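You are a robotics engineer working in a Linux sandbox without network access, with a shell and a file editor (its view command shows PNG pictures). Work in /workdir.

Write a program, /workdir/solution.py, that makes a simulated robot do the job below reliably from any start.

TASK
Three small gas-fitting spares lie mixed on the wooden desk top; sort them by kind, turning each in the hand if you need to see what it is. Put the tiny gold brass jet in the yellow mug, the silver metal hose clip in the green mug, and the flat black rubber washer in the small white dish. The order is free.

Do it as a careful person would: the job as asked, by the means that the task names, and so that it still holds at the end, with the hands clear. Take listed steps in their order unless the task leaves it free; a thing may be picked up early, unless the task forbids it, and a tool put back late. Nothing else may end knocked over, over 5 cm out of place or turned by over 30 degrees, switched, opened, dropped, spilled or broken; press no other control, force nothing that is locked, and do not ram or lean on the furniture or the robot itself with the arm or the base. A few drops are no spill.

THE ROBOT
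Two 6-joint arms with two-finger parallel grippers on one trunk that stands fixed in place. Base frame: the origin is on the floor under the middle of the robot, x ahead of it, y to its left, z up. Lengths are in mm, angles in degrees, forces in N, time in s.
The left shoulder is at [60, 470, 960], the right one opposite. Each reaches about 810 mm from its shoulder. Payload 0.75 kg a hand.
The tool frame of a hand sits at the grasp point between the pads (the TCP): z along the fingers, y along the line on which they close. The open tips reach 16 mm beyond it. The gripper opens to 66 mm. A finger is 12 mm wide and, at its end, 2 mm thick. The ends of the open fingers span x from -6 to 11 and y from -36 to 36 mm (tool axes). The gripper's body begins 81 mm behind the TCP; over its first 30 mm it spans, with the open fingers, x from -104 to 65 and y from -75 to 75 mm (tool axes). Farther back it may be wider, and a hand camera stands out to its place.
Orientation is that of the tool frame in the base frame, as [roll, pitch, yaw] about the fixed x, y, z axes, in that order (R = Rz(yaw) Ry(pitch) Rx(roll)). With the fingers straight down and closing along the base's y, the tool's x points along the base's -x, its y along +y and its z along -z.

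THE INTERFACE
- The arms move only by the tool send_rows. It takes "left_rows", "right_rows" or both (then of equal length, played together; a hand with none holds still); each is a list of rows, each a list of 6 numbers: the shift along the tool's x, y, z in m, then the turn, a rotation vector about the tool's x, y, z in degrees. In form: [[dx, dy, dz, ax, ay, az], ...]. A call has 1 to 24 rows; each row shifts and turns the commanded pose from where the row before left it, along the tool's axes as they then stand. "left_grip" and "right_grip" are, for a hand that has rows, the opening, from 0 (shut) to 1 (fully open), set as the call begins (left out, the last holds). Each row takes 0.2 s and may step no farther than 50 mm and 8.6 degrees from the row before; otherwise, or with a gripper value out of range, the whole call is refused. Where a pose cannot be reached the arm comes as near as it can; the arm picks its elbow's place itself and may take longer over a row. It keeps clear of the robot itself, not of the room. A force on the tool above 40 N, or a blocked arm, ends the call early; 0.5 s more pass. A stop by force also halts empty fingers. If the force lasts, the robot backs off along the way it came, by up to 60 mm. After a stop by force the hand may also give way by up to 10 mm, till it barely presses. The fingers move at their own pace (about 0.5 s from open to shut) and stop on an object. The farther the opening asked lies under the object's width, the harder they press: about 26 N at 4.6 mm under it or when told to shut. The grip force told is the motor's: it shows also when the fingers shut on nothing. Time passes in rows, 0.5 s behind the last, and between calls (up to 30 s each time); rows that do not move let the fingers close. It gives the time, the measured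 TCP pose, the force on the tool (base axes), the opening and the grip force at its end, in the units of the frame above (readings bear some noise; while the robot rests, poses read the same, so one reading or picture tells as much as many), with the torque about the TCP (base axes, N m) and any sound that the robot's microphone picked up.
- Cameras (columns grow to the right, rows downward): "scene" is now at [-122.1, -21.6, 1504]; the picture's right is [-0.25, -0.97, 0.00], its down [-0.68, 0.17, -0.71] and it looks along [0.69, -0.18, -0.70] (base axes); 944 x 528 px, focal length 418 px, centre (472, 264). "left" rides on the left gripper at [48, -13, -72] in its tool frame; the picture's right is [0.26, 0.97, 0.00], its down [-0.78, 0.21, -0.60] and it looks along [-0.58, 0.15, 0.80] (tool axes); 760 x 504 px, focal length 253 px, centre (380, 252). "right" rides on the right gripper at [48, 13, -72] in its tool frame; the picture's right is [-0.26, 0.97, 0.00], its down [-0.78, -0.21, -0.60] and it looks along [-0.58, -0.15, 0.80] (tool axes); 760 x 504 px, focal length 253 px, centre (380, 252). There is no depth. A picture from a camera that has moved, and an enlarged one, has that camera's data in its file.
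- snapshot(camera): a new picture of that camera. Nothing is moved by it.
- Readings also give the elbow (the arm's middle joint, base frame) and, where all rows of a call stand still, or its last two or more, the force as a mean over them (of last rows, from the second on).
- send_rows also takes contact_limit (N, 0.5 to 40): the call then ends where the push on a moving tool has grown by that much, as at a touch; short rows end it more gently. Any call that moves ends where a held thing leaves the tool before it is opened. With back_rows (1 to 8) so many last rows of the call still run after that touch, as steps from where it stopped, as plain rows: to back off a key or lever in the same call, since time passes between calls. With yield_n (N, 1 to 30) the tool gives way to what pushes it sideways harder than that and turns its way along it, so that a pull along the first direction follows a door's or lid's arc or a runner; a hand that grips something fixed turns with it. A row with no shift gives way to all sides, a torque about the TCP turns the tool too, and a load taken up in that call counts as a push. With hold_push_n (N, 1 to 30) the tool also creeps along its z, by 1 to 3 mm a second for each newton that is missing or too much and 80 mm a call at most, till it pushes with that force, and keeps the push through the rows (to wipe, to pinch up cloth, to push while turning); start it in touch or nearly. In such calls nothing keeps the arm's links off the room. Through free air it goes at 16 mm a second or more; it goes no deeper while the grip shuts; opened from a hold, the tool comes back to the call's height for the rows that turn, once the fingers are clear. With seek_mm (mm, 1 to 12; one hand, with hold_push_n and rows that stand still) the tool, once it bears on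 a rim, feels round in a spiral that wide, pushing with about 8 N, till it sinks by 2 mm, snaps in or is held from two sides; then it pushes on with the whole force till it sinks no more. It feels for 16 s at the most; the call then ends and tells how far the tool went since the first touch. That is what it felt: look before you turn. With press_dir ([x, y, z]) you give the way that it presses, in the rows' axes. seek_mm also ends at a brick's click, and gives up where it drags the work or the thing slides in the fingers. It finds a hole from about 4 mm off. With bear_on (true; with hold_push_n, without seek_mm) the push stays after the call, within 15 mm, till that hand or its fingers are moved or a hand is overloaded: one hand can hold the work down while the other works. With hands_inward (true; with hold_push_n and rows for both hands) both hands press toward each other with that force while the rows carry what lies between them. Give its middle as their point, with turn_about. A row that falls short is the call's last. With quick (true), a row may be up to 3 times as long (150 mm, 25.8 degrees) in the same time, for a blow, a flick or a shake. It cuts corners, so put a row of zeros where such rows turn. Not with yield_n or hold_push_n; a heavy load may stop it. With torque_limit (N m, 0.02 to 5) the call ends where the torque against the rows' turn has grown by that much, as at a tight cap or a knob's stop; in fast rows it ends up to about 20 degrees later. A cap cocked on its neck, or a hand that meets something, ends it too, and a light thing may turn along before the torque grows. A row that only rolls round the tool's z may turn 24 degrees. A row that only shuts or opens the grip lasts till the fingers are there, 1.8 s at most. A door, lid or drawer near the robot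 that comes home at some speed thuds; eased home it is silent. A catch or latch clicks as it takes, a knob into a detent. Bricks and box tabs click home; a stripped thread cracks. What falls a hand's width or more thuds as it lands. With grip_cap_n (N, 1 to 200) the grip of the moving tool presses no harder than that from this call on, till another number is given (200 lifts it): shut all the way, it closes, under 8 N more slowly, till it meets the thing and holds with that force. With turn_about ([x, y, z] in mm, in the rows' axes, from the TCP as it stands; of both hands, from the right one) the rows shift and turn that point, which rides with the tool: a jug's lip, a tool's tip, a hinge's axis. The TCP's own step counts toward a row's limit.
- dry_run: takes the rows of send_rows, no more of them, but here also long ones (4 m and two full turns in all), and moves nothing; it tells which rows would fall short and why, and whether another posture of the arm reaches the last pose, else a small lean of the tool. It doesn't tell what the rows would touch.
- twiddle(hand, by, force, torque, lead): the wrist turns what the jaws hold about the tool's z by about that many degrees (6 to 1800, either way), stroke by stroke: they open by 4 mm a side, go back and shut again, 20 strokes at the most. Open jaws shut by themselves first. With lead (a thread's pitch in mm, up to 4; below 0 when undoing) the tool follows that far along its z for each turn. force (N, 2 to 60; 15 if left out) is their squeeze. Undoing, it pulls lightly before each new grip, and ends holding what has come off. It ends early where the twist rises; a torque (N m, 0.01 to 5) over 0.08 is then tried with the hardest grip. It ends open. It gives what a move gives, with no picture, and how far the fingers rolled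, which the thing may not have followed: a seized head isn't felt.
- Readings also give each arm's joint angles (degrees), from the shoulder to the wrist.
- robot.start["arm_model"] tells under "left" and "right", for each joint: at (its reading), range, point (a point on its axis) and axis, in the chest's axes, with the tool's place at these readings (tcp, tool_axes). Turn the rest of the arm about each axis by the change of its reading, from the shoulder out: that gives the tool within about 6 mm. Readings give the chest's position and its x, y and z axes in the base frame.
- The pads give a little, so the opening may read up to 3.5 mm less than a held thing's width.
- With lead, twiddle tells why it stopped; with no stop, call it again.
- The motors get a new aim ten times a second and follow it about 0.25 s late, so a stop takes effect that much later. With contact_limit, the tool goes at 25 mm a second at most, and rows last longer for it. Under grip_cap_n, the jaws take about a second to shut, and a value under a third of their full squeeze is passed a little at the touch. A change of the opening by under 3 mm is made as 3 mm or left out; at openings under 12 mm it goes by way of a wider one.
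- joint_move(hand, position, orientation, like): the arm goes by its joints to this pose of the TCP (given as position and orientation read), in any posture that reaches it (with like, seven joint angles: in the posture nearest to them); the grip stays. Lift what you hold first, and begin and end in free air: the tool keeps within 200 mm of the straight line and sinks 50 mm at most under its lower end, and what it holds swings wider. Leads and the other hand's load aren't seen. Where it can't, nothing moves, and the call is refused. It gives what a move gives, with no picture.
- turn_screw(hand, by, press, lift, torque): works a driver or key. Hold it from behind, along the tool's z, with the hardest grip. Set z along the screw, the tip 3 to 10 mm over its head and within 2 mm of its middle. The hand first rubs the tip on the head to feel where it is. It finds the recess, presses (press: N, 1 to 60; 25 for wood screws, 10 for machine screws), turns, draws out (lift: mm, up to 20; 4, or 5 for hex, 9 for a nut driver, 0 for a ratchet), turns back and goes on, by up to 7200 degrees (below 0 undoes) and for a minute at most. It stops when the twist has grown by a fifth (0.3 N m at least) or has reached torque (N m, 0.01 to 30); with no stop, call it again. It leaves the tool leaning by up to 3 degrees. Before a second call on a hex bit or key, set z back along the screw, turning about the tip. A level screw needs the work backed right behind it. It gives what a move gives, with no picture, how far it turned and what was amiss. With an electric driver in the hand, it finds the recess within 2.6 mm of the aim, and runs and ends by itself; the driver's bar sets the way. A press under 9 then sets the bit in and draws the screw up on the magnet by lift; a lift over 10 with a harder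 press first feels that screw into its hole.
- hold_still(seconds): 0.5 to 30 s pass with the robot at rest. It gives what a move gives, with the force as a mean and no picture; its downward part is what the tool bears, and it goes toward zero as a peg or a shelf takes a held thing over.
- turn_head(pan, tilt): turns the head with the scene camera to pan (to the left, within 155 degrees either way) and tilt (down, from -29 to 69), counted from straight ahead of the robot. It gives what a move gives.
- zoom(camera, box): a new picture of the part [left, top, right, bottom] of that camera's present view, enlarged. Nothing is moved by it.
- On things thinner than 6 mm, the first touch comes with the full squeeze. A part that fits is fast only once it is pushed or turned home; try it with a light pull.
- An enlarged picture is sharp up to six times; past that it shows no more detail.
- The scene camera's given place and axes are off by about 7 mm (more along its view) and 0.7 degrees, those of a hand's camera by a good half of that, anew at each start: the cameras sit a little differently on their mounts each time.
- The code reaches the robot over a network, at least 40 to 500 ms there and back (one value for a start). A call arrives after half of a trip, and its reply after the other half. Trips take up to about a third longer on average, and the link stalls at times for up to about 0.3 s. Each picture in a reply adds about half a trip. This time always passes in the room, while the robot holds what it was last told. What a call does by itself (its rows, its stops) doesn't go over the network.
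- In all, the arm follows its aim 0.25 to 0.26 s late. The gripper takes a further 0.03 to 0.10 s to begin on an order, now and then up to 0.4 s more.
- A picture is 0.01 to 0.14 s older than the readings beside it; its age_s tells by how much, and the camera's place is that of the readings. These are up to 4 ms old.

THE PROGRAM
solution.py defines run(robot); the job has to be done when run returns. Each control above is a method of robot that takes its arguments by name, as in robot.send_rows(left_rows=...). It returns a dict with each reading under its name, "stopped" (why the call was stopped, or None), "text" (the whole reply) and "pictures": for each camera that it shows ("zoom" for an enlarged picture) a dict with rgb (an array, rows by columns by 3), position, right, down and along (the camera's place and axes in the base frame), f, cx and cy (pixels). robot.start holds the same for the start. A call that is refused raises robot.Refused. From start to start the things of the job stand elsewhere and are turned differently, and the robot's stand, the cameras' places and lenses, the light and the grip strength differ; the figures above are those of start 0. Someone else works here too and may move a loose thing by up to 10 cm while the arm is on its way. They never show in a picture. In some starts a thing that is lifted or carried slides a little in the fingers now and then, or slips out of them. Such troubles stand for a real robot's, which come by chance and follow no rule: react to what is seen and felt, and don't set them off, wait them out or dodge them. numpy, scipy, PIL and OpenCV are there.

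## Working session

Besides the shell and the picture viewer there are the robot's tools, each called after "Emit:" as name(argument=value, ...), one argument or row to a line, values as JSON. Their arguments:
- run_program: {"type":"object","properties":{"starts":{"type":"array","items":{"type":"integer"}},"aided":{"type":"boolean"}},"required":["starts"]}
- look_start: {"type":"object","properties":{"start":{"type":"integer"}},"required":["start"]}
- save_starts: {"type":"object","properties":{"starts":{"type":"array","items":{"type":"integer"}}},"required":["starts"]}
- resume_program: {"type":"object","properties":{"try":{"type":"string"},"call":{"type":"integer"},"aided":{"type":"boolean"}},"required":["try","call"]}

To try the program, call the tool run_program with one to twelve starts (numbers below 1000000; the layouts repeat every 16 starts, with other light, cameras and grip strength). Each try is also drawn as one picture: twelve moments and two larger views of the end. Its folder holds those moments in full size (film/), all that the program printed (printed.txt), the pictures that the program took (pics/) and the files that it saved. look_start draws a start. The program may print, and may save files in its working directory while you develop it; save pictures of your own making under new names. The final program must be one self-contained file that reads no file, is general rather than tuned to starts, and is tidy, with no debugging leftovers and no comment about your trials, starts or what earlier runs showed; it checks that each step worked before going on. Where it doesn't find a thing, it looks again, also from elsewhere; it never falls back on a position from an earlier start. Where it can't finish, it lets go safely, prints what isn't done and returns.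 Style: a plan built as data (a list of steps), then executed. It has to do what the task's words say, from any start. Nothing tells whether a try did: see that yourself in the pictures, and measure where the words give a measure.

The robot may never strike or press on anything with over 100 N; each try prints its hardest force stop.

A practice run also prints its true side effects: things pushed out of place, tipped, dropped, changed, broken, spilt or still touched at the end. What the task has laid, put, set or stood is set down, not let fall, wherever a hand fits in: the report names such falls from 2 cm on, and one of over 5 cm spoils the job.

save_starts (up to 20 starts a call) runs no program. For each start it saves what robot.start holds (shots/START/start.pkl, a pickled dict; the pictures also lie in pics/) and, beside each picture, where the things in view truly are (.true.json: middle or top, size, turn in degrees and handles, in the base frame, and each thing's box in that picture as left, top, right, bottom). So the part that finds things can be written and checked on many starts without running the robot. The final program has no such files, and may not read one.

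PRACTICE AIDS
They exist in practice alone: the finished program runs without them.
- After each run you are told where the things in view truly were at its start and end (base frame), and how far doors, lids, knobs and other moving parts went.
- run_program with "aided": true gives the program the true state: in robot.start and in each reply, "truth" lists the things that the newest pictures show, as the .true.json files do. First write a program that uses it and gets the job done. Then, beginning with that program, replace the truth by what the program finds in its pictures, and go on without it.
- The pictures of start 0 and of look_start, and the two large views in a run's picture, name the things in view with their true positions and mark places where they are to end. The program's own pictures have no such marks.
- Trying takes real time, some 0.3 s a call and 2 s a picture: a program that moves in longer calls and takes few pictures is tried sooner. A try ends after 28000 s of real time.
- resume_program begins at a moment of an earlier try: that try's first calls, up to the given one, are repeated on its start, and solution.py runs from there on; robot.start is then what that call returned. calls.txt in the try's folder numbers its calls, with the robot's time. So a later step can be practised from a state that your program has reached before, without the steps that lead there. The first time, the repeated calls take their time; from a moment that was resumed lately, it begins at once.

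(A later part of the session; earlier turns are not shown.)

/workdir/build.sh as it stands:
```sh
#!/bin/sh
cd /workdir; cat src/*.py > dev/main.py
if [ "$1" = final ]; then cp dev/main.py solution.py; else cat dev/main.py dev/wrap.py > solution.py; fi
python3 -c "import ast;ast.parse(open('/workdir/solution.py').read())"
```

```bash
cd /workdir && cat src/f_job.py
```

```text
# ---------------------------------------------------------------- choosing how to take and to let go

# The hand comes in along its fingers down to the knee's height, then straight down.
Grasp = namedtuple('Grasp', 'arm azimuth lean knee')
# gaps: the least and the greatest gap between fingers that hold the spare.
Handling = namedtuple('Handling', 'opening gaps squeeze pace')
HANDLING = {WASHER: Handling(37.0, (EMPTY_GAP, 24.0), 8.0, 32.0),
            JET: Handling(30.0, (4.0, 17.0), FULL_SQUEEZE, 24.0),
            CLIP: Handling(39.0, (4.0, 28.0), FULL_SQUEEZE, 24.0)}


def retreat(grasp, height):
    return UP * height - np.tan(np.radians(grasp.lean)) * max(height - grasp.knee, 0) * heading(grasp.azimuth)


def grasp_pose(spare, place, grasp, height):
    """The pose that holds the spare in the middle of the pads' lowest part, or one on the way down to it."""
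    short = 5 * max(0.0, 1 - grasp.lean / (40 if spare == WASHER else 65))
    return Pose(place - short * heading(grasp.azimuth) + retreat(grasp, height), posture(grasp.azimuth, grasp.lean))


def lean_into(arm, vessel, place):
    return arm.least_lean(place + UP * (vessel.height + 10))


def serves(arm, arms, vessel, place):
    """Can this arm get into the vessel, or at least as well as the other one?"""
    return lean_into(arm, vessel, place) <= max(40 if vessel == DISH else 52,
                                                min(lean_into(other, vessel, place) for other in arms))


def choose_grasp(desk, arms, spare, failed):
    """The roomiest easy way to take the spare, with a free view of it and unlike those that have failed."""
    place, vessel, room = desk.places[spare], HOMES[spare], desk.room(spare, for_hand=True)
    hand, options = hand_points(HANDLING[spare].opening), []
    for arm in arms:
        onward = 0.2 * lean_into(arm, vessel, desk.places[vessel])
        if not serves(arm, arms, vessel, desk.places[vessel]):
            onward += 16
        for swivel, lean, knee in product(range(-90, 91, 15), range(0, 44, 3), (60, 10)):
            grasp = Grasp(arm, arm.azimuth(place) + swivel, lean, knee)
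            poses = [grasp_pose(spare, place, grasp, height) for height in (0, 18, 38, 62, 90, SAFE_HEIGHT)]
            if all(arm.reaches(pose) for pose in poses):
                clearance = desk.clearance(np.array([placed(hand, pose) for pose in poses]), room)
                sight = desk.clearance(np.linspace(place, [placed(arm.lens.place, pose) for pose in poses[1:]], 12)[2:])
                repeats = sum(old.arm is arm and abs(old.azimuth - grasp.azimuth) < 10 for old in failed)
                cost = (0.4 * abs(lean - 8) + max(lean - 26, 0) + 0.08 * abs(swivel) + 0.05 * (60 - knee) + onward
                        + 2.5 * max(16 - clearance, 0) + 2.5 * max(2 - clearance, 0) + 3 * max(10 - sight, 0) + 10 * repeats)
                if clearance > -GREATEST_NUDGE:
                    options.append((cost, grasp))
    if not options:
        raise Setback('the hand does not get to it')
    return min(options, key=lambda option: option[0])[1]


def choose_release(desk, arm, vessel, held_lean):
    """Poses over the vessel's mouth and as deep inside it as the opening fingers fit, in the desk's frame."""
    place, hand = desk.places[vessel], np.vstack([hand_points(arm.gap + 7), arm.load])
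    above, depths = (-8, [vessel.height - DISH_FLOOR]) if vessel == DISH else (-14, np.arange(40, -21, -4))
    options = []
    for swivel in (-20, 0, 20):
        azimuth = arm.azimuth(place) + swivel
        least = arm.least_lean(place + UP * (vessel.height + 10), azimuth, 5 if vessel == DISH else 20)
        for lean in least + np.arange(0, 21, 5):
            turn = posture(azimuth, lean)
            inward = -UP if vessel == DISH else turn[:, 2] / -turn[2, 2]
            for ahead in np.arange(-21, 13, 3):
                mouth = place + UP * vessel.height + ahead * heading(azimuth)
                for depth in depths:
                    poses = [Pose(mouth + inward * way, turn) for way in np.linspace(min(above, depth), depth, 4)]
                    clearance = desk.clearance(np.array([placed(hand, pose) for pose in poses]), inside=vessel)
                    if clearance > 6:
                        break
                astray = apart(placed(arm.load, poses[-1]).mean(0), place)
                cost = (-depth + 5 * max(7 - clearance, 0) + 0.05 * abs(swivel) + 0.4 * astray + 3 * max(astray - 14, 0)
                        + (0.3 * abs(lean - held_lean) if vessel == DISH else 0.1 * lean)
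                        + 100 * (not all(arm.reaches(pose) for pose in poses)))
                options.append((cost, poses[0], poses[-1]))
    return min(options, key=lambda option: option[0])[1:]


# ---------------------------------------------------------------- the job

class Sorter:
    def __init__(self, robot):
        self.robot = robot
        self.arms = [Arm(robot, side) for side in ('left', 'right')]
        self.head = self.desk = self.grasp = self.held = self.entry = self.deepest = None
        self.sorted, self.over_mouth, self.doubts, self.tries = set(), set(), [], []

    def head_view(self, low=WORK_AREA[0], high=WORK_AREA[1], height=70):
        if self.head is None:
            sight = np.r_[WORK_AREA.mean(0), DESK_HEIGHT] - self.robot.start['pictures']['scene']['position']
            self.robot.turn_head(pan=float(np.degrees(np.arctan2(sight[1], sight[0]))),
                                 tilt=float(np.degrees(np.arcsin(-unit(sight)[2]))))
            self.head = View(self.robot.snapshot(camera='scene')['pictures']['scene'])
        corners = block([low[0], high[0]], [low[1], high[1]], [DESK_HEIGHT, DESK_HEIGHT + height])
        return zoom_on(self.robot, 'scene', self.head.pixels(corners), self.head.hidden.shape[::-1])

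    def way_up(self):
        """Poses from where the working hand is, back along the way it came down, to just over the dish's height."""
        tip, turn = self.grasp.arm.pose
        height = tip[2] - self.desk.level
        return [Pose(tip + retreat(self.grasp, max(stage, height)) - retreat(self.grasp, height), turn) for stage in (10, 40)]

    def withdraw(self):
        if self.grasp and self.grasp.arm.pose.tip[2] < self.desk.level + 30:
            self.grasp.arm.follow(self.way_up(), 12)
        for arm in self.arms:
            arm.rise_to(DESK_HEIGHT + SAFE_HEIGHT + 15)
            arm.park()

    def survey(self, wanted):
        """Map the desk. What is wanted and not seen at once is sought in closer pictures."""
        view = self.head_view()
        self.desk = Desk(view, DESK_HEIGHT)
        self.desk.add(view, HOMES, self.doubts, caution=0.1)
        for low in grid(WORK_AREA[0], WORK_AREA[1] - 100, 210, 0).reshape(-1, 3):
            if any(thing not in self.desk.places for thing in wanted):
                self.desk.add(self.head_view(low - 15, low + 235, 15), wanted, self.doubts)
        self.sorted -= set(self.desk.places)

    def sweep(self, wanted):
        """Seek with the hand cameras, which see behind the vessels too."""
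        for spot in block([450, 600], [-260, -110, 30, 170], [DESK_HEIGHT + 160]):
            if all(thing in self.desk.places for thing in wanted):
                break
            arm = min(self.arms, key=lambda arm: apart(arm.shoulder, spot))
            for other in self.arms:
                if other is not arm:
                    other.park()
            arm.move(arm.pose_at(spot, 20), opening=Arm.OPENING)
            self.desk.add(arm.look(), wanted, self.doubts, margin=20)
        self.withdraw()

    def locate(self, spare):
        wanted = [HOMES[spare], spare]
        self.survey(wanted)
        if spare not in self.desk.places and spare in self.over_mouth:
            self.sorted.add(spare)
            return
        self.sweep(wanted)
        for thing in wanted:
            if thing not in self.desk.places:
                raise Setback(f'the {thing.name} is not to be seen')
        place = self.desk.places[spare]
        failed = [grasp for spot, grasp in self.tries if apart(spot, place) < 8]
        self.grasp = choose_grasp(self.desk, self.arms, spare, failed)
        self.tries.append((place, self.grasp))

    def aim(self, spare, place, height):
        grasp = self.grasp
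        while grasp.lean < 46 and not grasp.arm.reaches(grasp_pose(spare, place, grasp, height)):
            grasp = grasp._replace(lean=grasp.lean + 1)
        return grasp_pose(spare, place, grasp, height)

    def sight_spare(self, spare, place, span):
        view = self.grasp.arm.look(cylinder(place, max(span, 10) + 1.5 * spare.radius, spare.height))
        place = find_near(view, spare, place, span)
        if place is None:
            raise Setback('the hand camera does not show it')
        return place

    def approach(self, spare):
        """Come down on the spare by stages, correcting the aim and the hand's slant from a picture at each."""
        arm, surveyed = self.grasp.arm, self.desk.places[spare]
        arm.move(self.aim(spare, surveyed, SAFE_HEIGHT + 5), opening=HANDLING[spare].opening)
        if self.desk.has_changed(self.head_view(), spare):
            raise Setback('something on the desk was moved')
        self.doubts.append((spare, surveyed))
        place, middle = self.sight_spare(spare, surveyed, 45), UP * spare.height / 2
        for height in (SAFE_HEIGHT - 12, 62, 38, 18):
            arm.settle(self.aim(spare, place, height), 5, 15)
            place = self.sight_spare(spare, place, 7 + 0.12 * height)
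            place = arm.triangulate(place + middle, DESK_HEIGHT + middle[2]) - middle
        self.doubts.pop()
        self.desk.shift(place - surveyed)

    def land(self, spare):
        """Stand the fingertips on the desk on either side of the spare."""
        arm, place = self.grasp.arm, self.desk.places[spare].copy()
        slack = 1.8 if spare == WASHER else 2.5
        for height in (10, 5, 5, 5, 5):
            above = self.aim(spare, place, height)
            arm.settle(above, 1.5, 8)
            place[2] = arm.touch_down(above, place[2])
            if self.desk.clearance(np.linspace(place, placed(arm.lens.place, arm.pose), 12)[2:]) > 8:
                place = self.sight_spare(spare, place, 9)
            error = (self.aim(spare, place, 0).tip - arm.pose.tip) @ rotation([0, 0, self.grasp.azimuth])
            if abs(error[0]) < slack and abs(error[1]) < 3.5:
                self.desk.shift(place - self.desk.places[spare])
                return
            arm.glide([Pose(arm.pose.tip + 6 * UP, above.turn)], 5)
        raise Setback('the fingers could not be set round it')

    def grip(self, spare):
        arm = self.grasp.arm
        middle = (self.desk.places[spare] - arm.pose.tip) @ arm.pose.turn * [1, 0, 1]
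        arm.open_to(0)
        least, most = HANDLING[spare].gaps
        if not least < arm.gap < most:
            arm.open_to(HANDLING[spare].opening)
            raise Setback('the fingers did not close on it')
        if HANDLING[spare].squeeze < FULL_SQUEEZE:
            arm.open_to(0, HANDLING[spare].squeeze)
        self.held = spare
        self.over_mouth.discard(spare)
        arm.load = TIP + middle + cylinder(np.zeros(3), spare.radius + 1, spare.height) @ arm.pose.turn

    def travel(self, spare, end):
        arm, path = self.grasp.arm, self.way_up()
        try:
            arm.follow(path + self.desk.route(arm, spare, path[-1], end), HANDLING[spare].pace)
        finally:
            self.over_mouth.discard(spare)
            if apart(arm.pose.tip, self.desk.places[HOMES[spare]]) < HOMES[spare].radius + 10:
                self.over_mouth.add(spare)

    def set_aside(self, spare, arms):
        """Hold the spare over a free spot that these arms reach."""
        arm = self.grasp.arm
        spot = self.desk.free_spot(arms, arm.pose.tip, self.desk.room(spare))
        self.travel(spare, arm.pose_at(spot + 14 * UP, self.grasp.lean))

    def set_down(self, spare, arms):
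        arm = self.grasp.arm
        self.set_aside(spare, arms)
        arm.touch_down(arm.pose, self.desk.level)
        arm.open_to(HANDLING[spare].opening)

    def sight_vessel(self, vessel):
        """Measure the vessel from the hand; gives how far its rim lies from where it was thought to, or None."""
        expected, view = self.desk.places[vessel], self.grasp.arm.look()
        place = find(view, vessel, expected - 115, expected + 115, expected[2], caution=-0.25)
        fit = None if place is None else measure(view, vessel, place)
        if fit is None or fit.match < vessel.sure:
            return None
        return fit.place + (fit.axis - UP) * vessel.height - expected

    def carry(self, spare):
        """Bring the spare over its vessel, or to the other arm if only that one reaches the vessel."""
        arm, vessel, desk = self.grasp.arm, HOMES[spare], self.desk
        for _ in range(4):
            desk.update(self.head_view())
            if not serves(arm, self.arms, vessel, desk.places[vessel]):
                self.set_down(spare, self.arms)
                raise Setback('it was put down for the other hand')
            self.entry, self.deepest = choose_release(desk, arm, vessel, self.grasp.lean)
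            self.travel(spare, Pose(self.entry.tip + 6 * UP, self.entry.turn))
            error = self.sight_vessel(vessel)
            if error is None:
                self.set_aside(spare, [arm])
            elif np.linalg.norm(error) > 25:
                desk.add_place(vessel, desk.places[vessel] + error * [1, 1, 0], desk.handles.get(vessel))
            else:
                desk.shift(error)
                self.entry, self.deepest = (Pose(pose.tip + error, pose.turn) for pose in (self.entry, self.deepest))
                return
        raise Setback(f'the {vessel.name} is not where it was')

    def put(self, spare):
        """Lower the spare into its vessel and let go."""
        arm = self.grasp.arm
        arm.settle(self.entry, 3)
        if HOMES[spare] == DISH:
            above = Pose(self.deepest.tip + 6 * UP, self.deepest.turn)
            arm.move(above, 8)
            arm.touch_down(above, self.deepest.tip[2])
        else:
            arm.glide([self.deepest], 8)
        arm.open_to(arm.gap + 9)
        arm.move(self.entry, 10)

    def confirm(self, spare):
        """The washer has to show in the dish; what went into a mug has to be gone from the fingers."""
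        arm, vessel = self.grasp.arm, HOMES[spare]
        if vessel == DISH:
            self.sight_spare(spare, self.desk.places[vessel] + UP * DISH_FLOOR, 30)
        else:
            arm.open_to(0)
            if arm.gap > 1.5:
                arm.open_to(HANDLING[spare].opening)
                raise Setback('it stuck to the fingers')
        self.sorted.add(spare)

    def free_hands(self, _):
        """Put down whatever is still held after a setback."""
        for arm in self.arms:
            if arm.load is not None:
                self.set_down(self.held, [arm])
        self.withdraw()

    def inspect(self, _):
        """With the hands clear, no spare that counts as sorted may show on the desk."""
        self.free_hands(None)
        self.survey([])


Step = namedtuple('Step', 'action spare')
ACTIONS = (Sorter.free_hands, Sorter.locate, Sorter.approach, Sorter.land, Sorter.grip,
           Sorter.carry, Sorter.put, Sorter.confirm)
PLAN = [Step(action, spare) for spare in HOMES for action in ACTIONS] + [Step(Sorter.inspect, None)]


def execute(sorter, plan):
    """One pass through the plan; tells whether all went well. A setback puts off the rest of that spare's steps."""
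    waiting = set()
    for action, spare in plan:
        if spare in sorter.sorted or spare in waiting:
            continue
        try:
            action(sorter, spare)
        except (Setback, sorter.robot.Refused) as trouble:
            print(f'{spare.name if spare else "last look"}: {trouble}')
            waiting.add(spare)
    return not waiting and len(sorter.sorted) == len(HOMES)


def run(robot):
    sorter = Sorter(robot)
    for _ in range(ATTEMPTS):
        if execute(sorter, PLAN):
            break
    for spare, vessel in HOMES.items():
        print(f'{"Done" if spare in sorter.sorted else "NOT DONE"}: {spare.name} into the {vessel.name}')
```

```bash
cd /workdir && ./build.sh && cat dev/wrap.py && cat dev/sm.sh && ls
```

```text
# ================= DEV INSTRUMENTATION =================
import pickle as _pk, time as _tm, traceback as _tb
np.set_printoptions(precision=1, suppress=True, linewidth=170)
_LOG, _NOTES, _CASES = [], [], []
def _note(*a): _NOTES.append(' '.join(str(x) for x in a))
class _Rec:
    def __init__(s, robot): s._r = robot; s.start = robot.start; s.Refused = robot.Refused; s.n = 0; s.t = 0; _LOG.append(('start', {}, s._pack(robot.start)))
    def _pack(s, r):
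        r = dict(r); r['pictures'] = {k: dict(c, rgb=cv2.imencode('.png', c['rgb'])[1]) for k, c in (r.get('pictures') or {}).items()}
        return r
    def __getattr__(s, name):
        f = getattr(s._r, name)
        def call(**k):
            r = f(**k); s.n += 1; s.t = r.get('time_s', s.t); _LOG.append((name, k, s._pack(r)))
            if r.get('stopped'): _note('  STOPPED', r['stopped'][:70])
            if 'heard' in r['text']: _note('  ', r['text'][r['text'].index('heard'):][:40].replace('\n', ' '))
            if r.get('pictures'): _note('  [pic call %d %s]' % (len(_LOG) - 1, name))
            return r
        return call
_glide = Arm.glide
def _m(s, path, pace, opening=None, learn=False):
    p0 = s.pose.tip; pose = path[-1]
    if len(path) > 1: _note('  PATH', ' '.join('%d,%d,%d' % tuple(p.tip - 800 * UP) for p in path[::2]))
    _glide(s, path, pace, opening, learn)
    _note('  move#%d' % (len(_LOG) - 1), s.side[0], 'to', pose.tip, 'd', pose.tip - p0, 'off', s.pose.tip - pose.tip, 'rot', rotation_vector(s.pose.turn @ pose.turn.T), 'gap', s.gap, 'F', np.array(_LOG[-1][2][s.side + '_ft_force']), 'lag', np.array2string(s.command - s.joints, precision=2))
Arm.glide = _m
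_search = search
def search(view, thing, places, step):
    r = _search(view, thing, places, step)
    _CASES.append(dict(call=max([i for i, l in enumerate(_LOG) if l[2]['pictures']] + [0]), thing=thing.name, place=view.place, axes=view.axes, hidden=cv2.imencode('.png', view.hidden)[1], low=places.min(0), high=places.max(0), step=step, found=r.place, match=r.match))
    _note('  search', thing.name, r.place, '%.2f' % r.match); return r
_measure = measure
def measure(view, thing, place, tilt=4.0):
    r = _measure(view, thing, place, tilt); _note('  measure', thing.name, r.place, np.degrees(r.axis[:2]), '%.2f' % r.match); return r
_tri = Arm.triangulate
def _t(s, point, level):
    r = _tri(s, point, level); _note('  twist', rotation_vector(s.twist), 'point', r); return r
Arm.triangulate = _t
_td = Arm.touch_down
def _t2(s, pose, lowest):
    r = _td(s, pose, lowest); _note('  TOUCH %.1f' % r); return r
Arm.touch_down = _t2
_ce = camera_error
def camera_error(*a):
    r = _ce(*a); _note('  lens', r[0], '%.2f' % r[1]); return r
_cg = choose_grasp
def choose_grasp(desk, arms, spare, failed):
    g = _cg(desk, arms, spare, failed); P = np.array([placed(hand_points(HANDLING[spare].opening), grasp_pose(spare, desk.places[spare], g, h)) for h in (0, 18, 38, 62, 90)])
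    _note('  GRASP', g.arm.side, 'swivel %.0f lean %.0f knee %d clear %.1f' % (g.azimuth - g.arm.azimuth(desk.places[spare]), g.lean, g.knee, desk.clearance(P, desk.room(spare, True))), 'handles', [int(np.degrees(np.arctan2(h[1], h[0]))) for h in desk.handles.values()]); return g
_cr = choose_release
def choose_release(desk, arm, vessel, lean):
    e, d = _cr(desk, arm, vessel, lean); _note('  RELEASE lean %.0f' % np.degrees(np.arccos(-d.turn[2, 2])), 'entry', e.tip - desk.places[vessel], 'deep', d.tip - desk.places[vessel]); return e, d
def _traced(f):
    def g(sorter, spare):
        _note('==', f.__name__, spare.name if spare else '- -', 'call', len(_LOG) - 1, 't', sorter.robot.t)
        try: return f(sorter, spare)
        except Setback as e: _note('!! SETBACK', e); raise
    return g
PLAN = [Step(_traced(a), s) for a, s in PLAN]
_run = run
def run(robot):
    rec = _Rec(robot); t = _tm.process_time()
    try: _run(rec)
    except Exception: print(_tb.format_exc()[-900:])
    print('calls', rec.n, 'pics', sum(bool(l[2]['pictures']) for l in _LOG), 'cpu %.0f' % (_tm.process_time() - t))
    _pk.dump(dict(log=_LOG, cases=_CASES), open('log.pkl', 'wb')); open('notes.txt', 'w').write('\n'.join(_NOTES) + '\n')
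#!/bin/sh
# short summary of a run's notes
grep -E "==|!!|GRASP|RELEASE|STOPPED|heard|measure|search" runs/$1/notes.txt | awk '/^==/{printf "\n%s %s(%s):",$2,$4,$6; next} /search/{gsub(/[\[\]]/,"");printf " %s %s",$3,$NF; next} {printf " {%s}",$0}' | sed 's/  */ /g'
build.sh
dev
pics
runs
shots
solution.py
src
src_v1
start0
```

Emit:
run_program(
  starts=[13,4,5,7,8,10],
  aided=true,
)

```text
start 13: the program ran to its end; ended at 186 s after 112 calls; force stops 0; side effects: none; picture: runs/015_start13/film.png
truly, at the start (base frame, mm): brass jet middle [501.0, -128.0, 806.0], turned -25.0 degrees; mug middle [608.0, -40.0, 847.0], turned 0.0 degrees; hose clip middle [430.0, -64.0, 804.0], turned 113.0 degrees; mug middle [598.0, -150.0, 847.0], turned 0.0 degrees; gas washer middle [519.0, -27.0, 801.0], turned 92.0 degrees; small dish middle [498.0, 70.0, 818.0], turned -168.0 degrees; gas receipt middle [530.0, -300.0, 800.0], its own corners [[469.0, -360.0, 800.0], [567.0, -378.0, 800.0], [591.0, -240.0, 800.0], [493.0, -222.0, 800.0]], 100% lying open; calculator equals key middle [518.0, 201.0, 825.0], slid to -0.0 (shut 0.0, open 3.0); calculator zero key middle [516.0, 230.0, 825.0], slid to -0.0 (shut 0.0, open 3.0); calculator plus key middle [549.0, 175.0, 825.0], slid to -0.0 (shut 0.0, open 3.0); calculator clear key middle [514.0, 259.0, 825.0], slid to -0.0 (shut 0.0, open 3.0); calculator nine key middle [547.0, 204.0, 825.0], slid to -0.0 (shut 0.0, open 3.0); calculator eight key middle [545.0, 232.0, 825.0], slid to -0.0 (shut 0.0, open 3.0); calculator minus key middle [578.0, 177.0, 825.0], slid to -0.0 (shut 0.0, open 3.0); calculator seven key middle [543.0, 261.0, 825.0], slid to -0.0 (shut 0.0, open 3.0); calculator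 six key middle [576.0, 206.0, 825.0], slid to -0.0 (shut 0.0, open 3.0)
truly, at the end (base frame, mm): mug middle [608.0, -40.0, 847.0], turned 0.0 degrees; mug middle [598.0, -150.0, 847.0], turned 0.0 degrees; gas washer middle [494.0, 90.0, 805.0], turned 120.0 degrees; small dish middle [490.0, 86.0, 818.0], turned -173.0 degrees; calculator clear key middle [514.0, 259.0, 825.0], slid to -0.0 (shut 0.0, open 3.0); calculator zero key middle [516.0, 230.0, 825.0], slid to -0.0 (shut 0.0, open 3.0); calculator equals key middle [518.0, 201.0, 825.0], slid to -0.0 (shut 0.0, open 3.0); calculator seven key middle [543.0, 261.0, 825.0], slid to -0.0 (shut 0.0, open 3.0); garlic roll middle [508.0, -491.0, 823.0]; calculator eight key middle [545.0, 232.0, 825.0], slid to -0.0 (shut 0.0, open 3.0); gas receipt middle [530.0, -300.0, 800.0], its own corners [[469.0, -360.0, 800.0], [567.0, -378.0, 800.0], [591.0, -240.0, 800.0], [493.0, -222.0, 800.0]], 100% lying open; calculator nine key middle [547.0, 204.0, 825.0], slid to -0.0 (shut 0.0, open 3.0); calculator four key middle [571.0, 263.0, 825.0], slid to -0.0 (shut 0.0, open 3.0); calculator five key middle [574.0, 234.0, 825.0], slid to -0.0 (shut 0.0, open 3.0); calculator plus key middle [549.0, 175.0, 825.0], slid to -0.0 (shut 0.0, open 3.0); calculator six key middle [576.0, 206.0, 825.0], slid to -0.0 (shut 0.0, open 3.0)
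truly, parts that move: calculator equals key slides from 0 (shut) to 3 (open) mm: -0 at the start, -0 to -0 on the way, -0 at the end; calculator zero key slides from 0 (shut) to 3 (open) mm: -0 at the start, -0 to -0 on the way, -0 at the end; calculator plus key slides from 0 (shut) to 3 (open) mm: -0 at the start, -0 to -0 on the way, -0 at the end; calculator clear key slides from 0 (shut) to 3 (open) mm: -0 at the start, -0 to -0 on the way, -0 at the end; calculator nine key slides from 0 (shut) to 3 (open) mm: -0 at the start, -0 to -0 on the way, -0 at the end; calculator eight key slides from 0 (shut) to 3 (open) mm: -0 at the start, -0 to -0 on the way, -0 at the end; calculator minus key slides from 0 (shut) to 3 (open) mm: -0 at the start, -0 to -0 on the way, -0 at the end; calculator seven key slides from 0 (shut) to 3 (open) mm: -0 at the start, -0 to -0 on the way, -0 at the end
Done: rubber washer into the white dish
Done: brass jet into the yellow mug
Done: hose clip into the green mug
calls 112 pics 34 cpu 21

start 4: the program ran to its end; ended at 224 s after 132 calls; force stops 0; side effects: none; picture: runs/015_start4/film.png
truly, at the start (base frame, mm): mug middle [608.0, -40.0, 847.0], turned 0.0 degrees; hose clip middle [425.0, -248.0, 804.0], turned 56.0 degrees; mug middle [598.0, -150.0, 847.0], turned 0.0 degrees; gas washer middle [452.0, 131.0, 801.0], turned 158.0 degrees; small dish middle [560.0, 70.0, 818.0], turned -90.0 degrees; gas receipt middle [530.0, -300.0, 800.0], its own corners [[469.0, -360.0, 800.0], [567.0, -378.0, 800.0], [591.0, -240.0, 800.0], [493.0, -222.0, 800.0]], 100% lying open; calculator equals key middle [518.0, 202.0, 825.0], slid to -0.0 (shut 0.0, open 3.0); calculator zero key middle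 [516.0, 231.0, 825.0], slid to -0.0 (shut 0.0, open 3.0); garlic roll middle [508.0, -491.0, 823.0]; calculator plus key middle [549.0, 175.0, 825.0], slid to -0.0 (shut 0.0, open 3.0); calculator clear key middle [514.0, 259.0, 825.0], slid to -0.0 (shut 0.0, open 3.0); calculator nine key middle [547.0, 204.0, 825.0], slid to -0.0 (shut 0.0, open 3.0); calculator eight key middle [545.0, 233.0, 825.0], slid to -0.0 (shut 0.0, open 3.0); garlic roll middle [579.0, -468.0, 823.0]; calculator seven key middle [543.0, 261.0, 825.0], slid to -0.0 (shut 0.0, open 3.0); calculator minus key middle [578.0, 177.0, 825.0], slid to -0.0 (shut 0.0, open 3.0)
truly, at the end (base frame, mm): brass jet middle [593.0, -36.0, 814.0], turned 141.0 degrees; mug middle [608.0, -40.0, 847.0], turned 0.0 degrees; mug middle [598.0, -150.0, 847.0], turned 0.0 degrees; gas washer middle [572.0, 59.0, 807.0], turned 159.0 degrees; small dish middle [558.0, 72.0, 818.0], turned -90.0 degrees; calculator clear key middle [514.0, 259.0, 825.0], slid to -0.0 (shut 0.0, open 3.0); calculator zero key middle [516.0, 231.0, 825.0], slid to -0.0 (shut 0.0, open 3.0); garlic roll middle [508.0, -491.0, 823.0]; gas receipt middle [530.0, -300.0, 800.0], its own corners [[469.0, -360.0, 800.0], [567.0, -378.0, 800.0], [591.0, -240.0, 800.0], [493.0, -222.0, 800.0]], 100% lying open; calculator equals key middle [518.0, 202.0, 825.0], slid to -0.0 (shut 0.0, open 3.0); calculator seven key middle [543.0, 261.0, 825.0], slid to -0.0 (shut 0.0, open 3.0); calculator eight key middle [545.0, 233.0, 825.0], slid to -0.0 (shut 0.0, open 3.0); calculator nine key middle [547.0, 204.0, 825.0], slid to -0.0 (shut 0.0, open 3.0); calculator four key middle [571.0, 264.0, 825.0], slid to -0.0 (shut 0.0, open 3.0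); calculator five key middle [573.0, 235.0, 825.0], slid to -0.0 (shut 0.0, open 3.0); calculator plus key middle [549.0, 175.0, 825.0], slid to -0.0 (shut 0.0, open 3.0)
truly, parts that move: calculator equals key slides from 0 (shut) to 3 (open) mm: -0 at the start, -0 to -0 on the way, -0 at the end; calculator zero key slides from 0 (shut) to 3 (open) mm: -0 at the start, -0 to -0 on the way, -0 at the end; calculator plus key slides from 0 (shut) to 3 (open) mm: -0 at the start, -0 to -0 on the way, -0 at the end; calculator clear key slides from 0 (shut) to 3 (open) mm: -0 at the start, -0 to -0 on the way, -0 at the end; calculator nine key slides from 0 (shut) to 3 (open) mm: -0 at the start, -0 to -0 on the way, -0 at the end; calculator eight key slides from 0 (shut) to 3 (open) mm: -0 at the start, -0 to -0 on the way, -0 at the end; calculator seven key slides from 0 (shut) to 3 (open) mm: -0 at the start, -0 to -0 on the way, -0 at the end; calculator minus key slides from 0 (shut) to 3 (open) mm: -0 at the start, -0 to -0 on the way, -0 at the end
brass jet: the hand camera does not show it
Done: rubber washer into the white dish
Done: brass jet into the yellow mug
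Done: hose clip into the green mug
calls 132 pics 42 cpu 27

start 5: the program ran to its end; ended at 239 s after 136 calls; force stops 0; side effects: none; picture: runs/015_start5/film.png
truly, at the start (base frame, mm): brass jet middle [478.0, -11.0, 806.0], turned -26.0 degrees; mug middle [608.0, -40.0, 847.0], turned 0.0 degrees; hose clip middle [415.0, -95.0, 804.0], turned -32.0 degrees; mug middle [598.0, -150.0, 847.0], turned 0.0 degrees; gas washer middle [477.0, 57.0, 801.0], turned -43.0 degrees; small dish middle [560.0, 70.0, 818.0], turned -90.0 degrees; calculator equals key middle [518.0, 201.0, 825.0], slid to -0.0 (shut 0.0, open 3.0); calculator zero key middle [516.0, 230.0, 825.0], slid to -0.0 (shut 0.0, open 3.0); calculator clear key middle [514.0, 259.0, 825.0], slid to -0.0 (shut 0.0, open 3.0); calculator plus key middle [549.0, 175.0, 825.0], slid to -0.0 (shut 0.0, open 3.0); calculator nine key middle [547.0, 204.0, 825.0], slid to -0.0 (shut 0.0, open 3.0); calculator eight key middle [545.0, 232.0, 825.0], slid to -0.0 (shut 0.0, open 3.0); calculator seven key middle [543.0, 261.0, 825.0], slid to -0.0 (shut 0.0, open 3.0); calculator minus key middle [578.0, 177.0, 825.0], slid to -0.0 (shut 0.0, open 3.0); calculator six key middle [576.0, 206.0, 825.0], slid to -0.0 (shut 0.0, open 3.0); calculator five key middle [574.0, 234.0, 825.0], slid to -0.0 (shut 0.0, open 3.0)
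truly, at the end (base frame, mm): brass jet middle [607.0, -54.0, 812.0], turned 98.0 degrees; mug middle [608.0, -40.0, 847.0], turned 0.0 degrees; mug middle [598.0, -150.0, 847.0], turned 0.0 degrees; gas washer middle [563.0, 65.0, 805.0], turned -61.0 degrees; small dish middle [560.0, 69.0, 818.0], turned -90.0 degrees; calculator clear key middle [514.0, 259.0, 825.0], slid to -0.0 (shut 0.0, open 3.0); calculator zero key middle [516.0, 230.0, 825.0], slid to -0.0 (shut 0.0, open 3.0); calculator equals key middle [518.0, 201.0, 825.0], slid to -0.0 (shut 0.0, open 3.0); calculator seven key middle [543.0, 261.0, 825.0], slid to -0.0 (shut 0.0, open 3.0); gas receipt middle [530.0, -300.0, 800.0], its own corners [[469.0, -360.0, 800.0], [567.0, -378.0, 800.0], [591.0, -240.0, 800.0], [493.0, -222.0, 800.0]], 100% lying open; garlic roll middle [508.0, -491.0, 823.0]; calculator eight key middle [545.0, 232.0, 825.0], slid to -0.0 (shut 0.0, open 3.0); calculator nine key middle [547.0, 204.0, 825.0], slid to -0.0 (shut 0.0, open 3.0); calculator four key middle [571.0, 263.0, 825.0], slid to -0.0 (shut 0.0, open 3.0); calculator five key middle [574.0, 234.0, 825.0], slid to -0.0 (shut 0.0, open 3.0); calculator plus key middle [549.0, 175.0, 825.0], slid to -0.0 (shut 0.0, open 3.0)
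truly, parts that move: calculator equals key slides from 0 (shut) to 3 (open) mm: -0 at the start, -0 to -0 on the way, -0 at the end; calculator zero key slides from 0 (shut) to 3 (open) mm: -0 at the start, -0 to -0 on the way, -0 at the end; calculator clear key slides from 0 (shut) to 3 (open) mm: -0 at the start, -0 to -0 on the way, -0 at the end; calculator plus key slides from 0 (shut) to 3 (open) mm: -0 at the start, -0 to -0 on the way, -0 at the end; calculator nine key slides from 0 (shut) to 3 (open) mm: -0 at the start, -0 to -0 on the way, -0 at the end; calculator eight key slides from 0 (shut) to 3 (open) mm: -0 at the start, -0 to -0 on the way, -0 at the end; calculator seven key slides from 0 (shut) to 3 (open) mm: -0 at the start, -0 to -0 on the way, -0 at the end; calculator minus key slides from 0 (shut) to 3 (open) mm: -0 at the start, -0 to -0 on the way, -0 at the end
hose clip: the hand camera does not show it
Done: rubber washer into the white dish
Done: brass jet into the yellow mug
Done: hose clip into the green mug
calls 136 pics 42 cpu 27

start 7: the program ran to its end; ended at 209 s after 129 calls; force stops 0; side effects: none; picture: runs/015_start7/film.png
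truly, at the start (base frame, mm): brass jet middle [480.0, -151.0, 806.0], turned 83.0 degrees; mug middle [608.0, -40.0, 847.0], turned 0.0 degrees; hose clip middle [502.0, -83.0, 804.0], turned 63.0 degrees; mug middle [598.0, -150.0, 847.0], turned 0.0 degrees; gas washer middle [483.0, 75.0, 801.0], turned 40.0 degrees; small dish middle [560.0, 70.0, 818.0], turned -90.0 degrees; calculator equals key middle [518.0, 202.0, 825.0], slid to -0.0 (shut 0.0, open 3.0); calculator zero key middle [516.0, 231.0, 825.0], slid to -0.0 (shut 0.0, open 3.0); calculator clear key middle [514.0, 259.0, 825.0], slid to -0.0 (shut 0.0, open 3.0); calculator plus key middle [549.0, 175.0, 825.0], slid to -0.0 (shut 0.0, open 3.0); calculator nine key middle [547.0, 204.0, 825.0], slid to -0.0 (shut 0.0, open 3.0); calculator eight key middle [545.0, 233.0, 825.0], slid to -0.0 (shut 0.0, open 3.0); calculator seven key middle [543.0, 261.0, 825.0], slid to -0.0 (shut 0.0, open 3.0); calculator minus key middle [578.0, 177.0, 825.0], slid to -0.0 (shut 0.0, open 3.0); calculator six key middle [575.0, 206.0, 825.0], slid to -0.0 (shut 0.0, open 3.0); calculator five key middle [573.0, 235.0, 825.0], slid to -0.0 (shut 0.0, open 3.0)
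truly, at the end (base frame, mm): mug middle [608.0, -40.0, 847.0], turned 0.0 degrees; hose clip middle [594.0, -140.0, 811.0], turned 97.0 degrees; mug middle [598.0, -150.0, 847.0], turned 0.0 degrees; gas washer middle [573.0, 60.0, 805.0], turned 15.0 degrees; small dish middle [561.0, 70.0, 818.0], turned -90.0 degrees; calculator clear key middle [514.0, 259.0, 825.0], slid to -0.0 (shut 0.0, open 3.0); calculator zero key middle [516.0, 231.0, 825.0], slid to -0.0 (shut 0.0, open 3.0); calculator seven key middle [543.0, 261.0, 825.0], slid to -0.0 (shut 0.0, open 3.0); calculator equals key middle [518.0, 202.0, 825.0], slid to -0.0 (shut 0.0, open 3.0); garlic roll middle [508.0, -491.0, 823.0]; gas receipt middle [530.0, -300.0, 800.0], its own corners [[469.0, -360.0, 800.0], [567.0, -378.0, 800.0], [591.0, -240.0, 800.0], [493.0, -222.0, 800.0]], 100% lying open; calculator eight key middle [545.0, 233.0, 825.0], slid to -0.0 (shut 0.0, open 3.0); calculator nine key middle [547.0, 204.0, 825.0], slid to -0.0 (shut 0.0, open 3.0); calculator four key middle [571.0, 264.0, 825.0], slid to -0.0 (shut 0.0, open 3.0); calculator five key middle [573.0, 235.0, 825.0], slid to -0.0 (shut 0.0, open 3.0); calculator plus key middle [549.0, 175.0, 825.0], slid to -0.0 (shut 0.0, open 3.0)
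truly, parts that move: calculator equals key slides from 0 (shut) to 3 (open) mm: -0 at the start, -0 to -0 on the way, -0 at the end; calculator zero key slides from 0 (shut) to 3 (open) mm: -0 at the start, -0 to -0 on the way, -0 at the end; calculator clear key slides from 0 (shut) to 3 (open) mm: -0 at the start, -0 to -0 on the way, -0 at the end; calculator plus key slides from 0 (shut) to 3 (open) mm: -0 at the start, -0 to -0 on the way, -0 at the end; calculator nine key slides from 0 (shut) to 3 (open) mm: -0 at the start, -0 to -0 on the way, -0 at the end; calculator eight key slides from 0 (shut) to 3 (open) mm: -0 at the start, -0 to -0 on the way, -0 at the end; calculator seven key slides from 0 (shut) to 3 (open) mm: -0 at the start, -0 to -0 on the way, -0 at the end; calculator minus key slides from 0 (shut) to 3 (open) mm: -0 at the start, -0 to -0 on the way, -0 at the end
Done: rubber washer into the white dish
Done: brass jet into the yellow mug
Done: hose clip into the green mug
calls 129 pics 36 cpu 21

start 8: the program ran to its end; ended at 182 s after 127 calls; force stops 0; side effects: none; picture: runs/015_start8/film.png
truly, at the start (base frame, mm): brass jet middle [412.0, -145.0, 806.0], turned -47.0 degrees; mug middle [608.0, -40.0, 847.0], turned 0.0 degrees; hose clip middle [486.0, -153.0, 804.0], turned -120.0 degrees; mug middle [598.0, -150.0, 847.0], turned 0.0 degrees; gas washer middle [470.0, 57.0, 801.0], turned 98.0 degrees; small dish middle [560.0, 70.0, 818.0], turned -90.0 degrees; calculator equals key middle [518.0, 202.0, 825.0], slid to -0.0 (shut 0.0, open 3.0); calculator zero key middle [516.0, 231.0, 825.0], slid to -0.0 (shut 0.0, open 3.0); gas receipt middle [530.0, -300.0, 800.0], its own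 corners [[469.0, -360.0, 800.0], [567.0, -378.0, 800.0], [591.0, -240.0, 800.0], [493.0, -222.0, 800.0]], 100% lying open; calculator plus key middle [549.0, 175.0, 825.0], slid to -0.0 (shut 0.0, open 3.0); calculator clear key middle [514.0, 259.0, 825.0], slid to -0.0 (shut 0.0, open 3.0); calculator nine key middle [547.0, 204.0, 825.0], slid to -0.0 (shut 0.0, open 3.0); calculator eight key middle [545.0, 233.0, 825.0], slid to -0.0 (shut 0.0, open 3.0); calculator seven key middle [543.0, 261.0, 825.0], slid to -0.0 (shut 0.0, open 3.0); calculator minus key middle [578.0, 177.0, 825.0], slid to -0.0 (shut 0.0, open 3.0); calculator six key middle [575.0, 206.0, 825.0], slid to -0.0 (shut 0.0, open 3.0)
truly, at the end (base frame, mm): mug middle [608.0, -40.0, 847.0], turned 0.0 degrees; mug middle [598.0, -150.0, 847.0], turned 0.0 degrees; gas washer middle [585.0, 58.0, 805.0], turned 78.0 degrees; small dish middle [584.0, 58.0, 818.0], turned -90.0 degrees; calculator clear key middle [514.0, 259.0, 825.0], slid to -0.0 (shut 0.0, open 3.0); garlic roll middle [508.0, -491.0, 823.0]; calculator zero key middle [516.0, 231.0, 825.0], slid to -0.0 (shut 0.0, open 3.0); gas receipt middle [530.0, -300.0, 800.0], its own corners [[469.0, -360.0, 800.0], [567.0, -378.0, 800.0], [591.0, -240.0, 800.0], [493.0, -222.0, 800.0]], 100% lying open; calculator equals key middle [518.0, 202.0, 825.0], slid to -0.0 (shut 0.0, open 3.0); calculator seven key middle [543.0, 261.0, 825.0], slid to -0.0 (shut 0.0, open 3.0); calculator eight key middle [545.0, 233.0, 825.0], slid to -0.0 (shut 0.0, open 3.0); calculator nine key middle [547.0, 204.0, 825.0], slid to -0.0 (shut 0.0, open 3.0); calculator four key middle [571.0, 264.0, 825.0], slid to -0.0 (shut 0.0, open 3.0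); dinner plate middle [550.0, -500.0, 812.0], turned -90.0 degrees; garlic roll middle [579.0, -468.0, 823.0]; calculator five key middle [573.0, 235.0, 825.0], slid to -0.0 (shut 0.0, open 3.0)
truly, parts that move: calculator equals key slides from 0 (shut) to 3 (open) mm: -0 at the start, -0 to -0 on the way, -0 at the end; calculator zero key slides from 0 (shut) to 3 (open) mm: -0 at the start, -0 to -0 on the way, -0 at the end; calculator plus key slides from 0 (shut) to 3 (open) mm: -0 at the start, -0 to -0 on the way, -0 at the end; calculator clear key slides from 0 (shut) to 3 (open) mm: -0 at the start, -0 to -0 on the way, -0 at the end; calculator nine key slides from 0 (shut) to 3 (open) mm: -0 at the start, -0 to -0 on the way, -0 at the end; calculator eight key slides from 0 (shut) to 3 (open) mm: -0 at the start, -0 to -0 on the way, -0 at the end; calculator seven key slides from 0 (shut) to 3 (open) mm: -0 at the start, -0 to -0 on the way, -0 at the end; calculator minus key slides from 0 (shut) to 3 (open) mm: -0 at the start, -0 to -0 on the way, -0 at the end
Done: rubber washer into the white dish
Done: brass jet into the yellow mug
Done: hose clip into the green mug
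calls 127 pics 38 cpu 22

start 10: the program ran to its end; ended at 171 s after 117 calls; force stops 0; side effects: none; picture: runs/015_start10/film.png
truly, at the start (base frame, mm): brass jet middle [442.0, -119.0, 806.0], turned 25.0 degrees; mug middle [608.0, -40.0, 847.0], turned 0.0 degrees; hose clip middle [479.0, -182.0, 804.0], turned 27.0 degrees; mug middle [568.0, -138.0, 847.0], turned -5.0 degrees; gas washer middle [467.0, 75.0, 801.0], turned 127.0 degrees; small dish middle [560.0, 70.0, 818.0], turned -90.0 degrees; calculator equals key middle [518.0, 201.0, 825.0], slid to -0.0 (shut 0.0, open 3.0); gas receipt middle [530.0, -300.0, 800.0], its own corners [[469.0, -360.0, 800.0], [567.0, -378.0, 800.0], [591.0, -240.0, 800.0], [493.0, -222.0, 800.0]], 100% lying open; calculator plus key middle [549.0, 175.0, 825.0], slid to -0.0 (shut 0.0, open 3.0); calculator zero key middle [516.0, 230.0, 825.0], slid to -0.0 (shut 0.0, open 3.0); calculator nine key middle [547.0, 204.0, 825.0], slid to -0.0 (shut 0.0, open 3.0); calculator clear key middle [514.0, 259.0, 825.0], slid to -0.0 (shut 0.0, open 3.0); calculator eight key middle [545.0, 232.0, 825.0], slid to -0.0 (shut 0.0, open 3.0); calculator minus key middle [578.0, 177.0, 825.0], slid to -0.0 (shut 0.0, open 3.0); calculator six key middle [576.0, 206.0, 825.0], slid to -0.0 (shut 0.0, open 3.0); calculator seven key middle [543.0, 261.0, 825.0], slid to -0.0 (shut 0.0, open 3.0)
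truly, at the end (base frame, mm): mug middle [608.0, -40.0, 847.0], turned 0.0 degrees; mug middle [568.0, -138.0, 847.0], turned -5.0 degrees; gas washer middle [576.0, 63.0, 805.0], turned 124.0 degrees; small dish middle [562.0, 74.0, 818.0], turned -90.0 degrees; calculator clear key middle [514.0, 259.0, 825.0], slid to -0.0 (shut 0.0, open 3.0); calculator zero key middle [516.0, 230.0, 825.0], slid to -0.0 (shut 0.0, open 3.0); calculator equals key middle [518.0, 201.0, 825.0], slid to -0.0 (shut 0.0, open 3.0); calculator seven key middle [543.0, 261.0, 825.0], slid to -0.0 (shut 0.0, open 3.0); garlic roll middle [508.0, -491.0, 823.0]; gas receipt middle [530.0, -300.0, 800.0], its own corners [[469.0, -360.0, 800.0], [567.0, -378.0, 800.0], [591.0, -240.0, 800.0], [493.0, -222.0, 800.0]], 100% lying open; calculator eight key middle [545.0, 232.0, 825.0], slid to -0.0 (shut 0.0, open 3.0); calculator nine key middle [547.0, 204.0, 825.0], slid to -0.0 (shut 0.0, open 3.0); calculator four key middle [571.0, 263.0, 825.0], slid to -0.0 (shut 0.0, open 3.0); calculator five key middle [574.0, 234.0, 825.0], slid to -0.0 (shut 0.0, open 3.0); calculator plus key middle [549.0, 175.0, 825.0], slid to -0.0 (shut 0.0, open 3.0); calculator six key middle [576.0, 206.0, 825.0], slid to -0.0 (shut 0.0, open 3.0)
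truly, parts that move: calculator equals key slides from 0 (shut) to 3 (open) mm: -0 at the start, -0 to -0 on the way, -0 at the end; calculator plus key slides from 0 (shut) to 3 (open) mm: -0 at the start, -0 to -0 on the way, -0 at the end; calculator zero key slides from 0 (shut) to 3 (open) mm: -0 at the start, -0 to -0 on the way, -0 at the end; calculator nine key slides from 0 (shut) to 3 (open) mm: -0 at the start, -0 to -0 on the way, -0 at the end; calculator clear key slides from 0 (shut) to 3 (open) mm: -0 at the start, -0 to -0 on the way, -0 at the end; calculator eight key slides from 0 (shut) to 3 (open) mm: -0 at the start, -0 to -0 on the way, -0 at the end; calculator minus key slides from 0 (shut) to 3 (open) mm: -0 at the start, -0 to -0 on the way, -0 at the end; calculator six key slides from 0 (shut) to 3 (open) mm: -0 at the start, -0 to -0 on the way, -0 at the end
Done: rubber washer into the white dish
Done: brass jet into the yellow mug
Done: hose clip into the green mug
calls 117 pics 35 cpu 21
```

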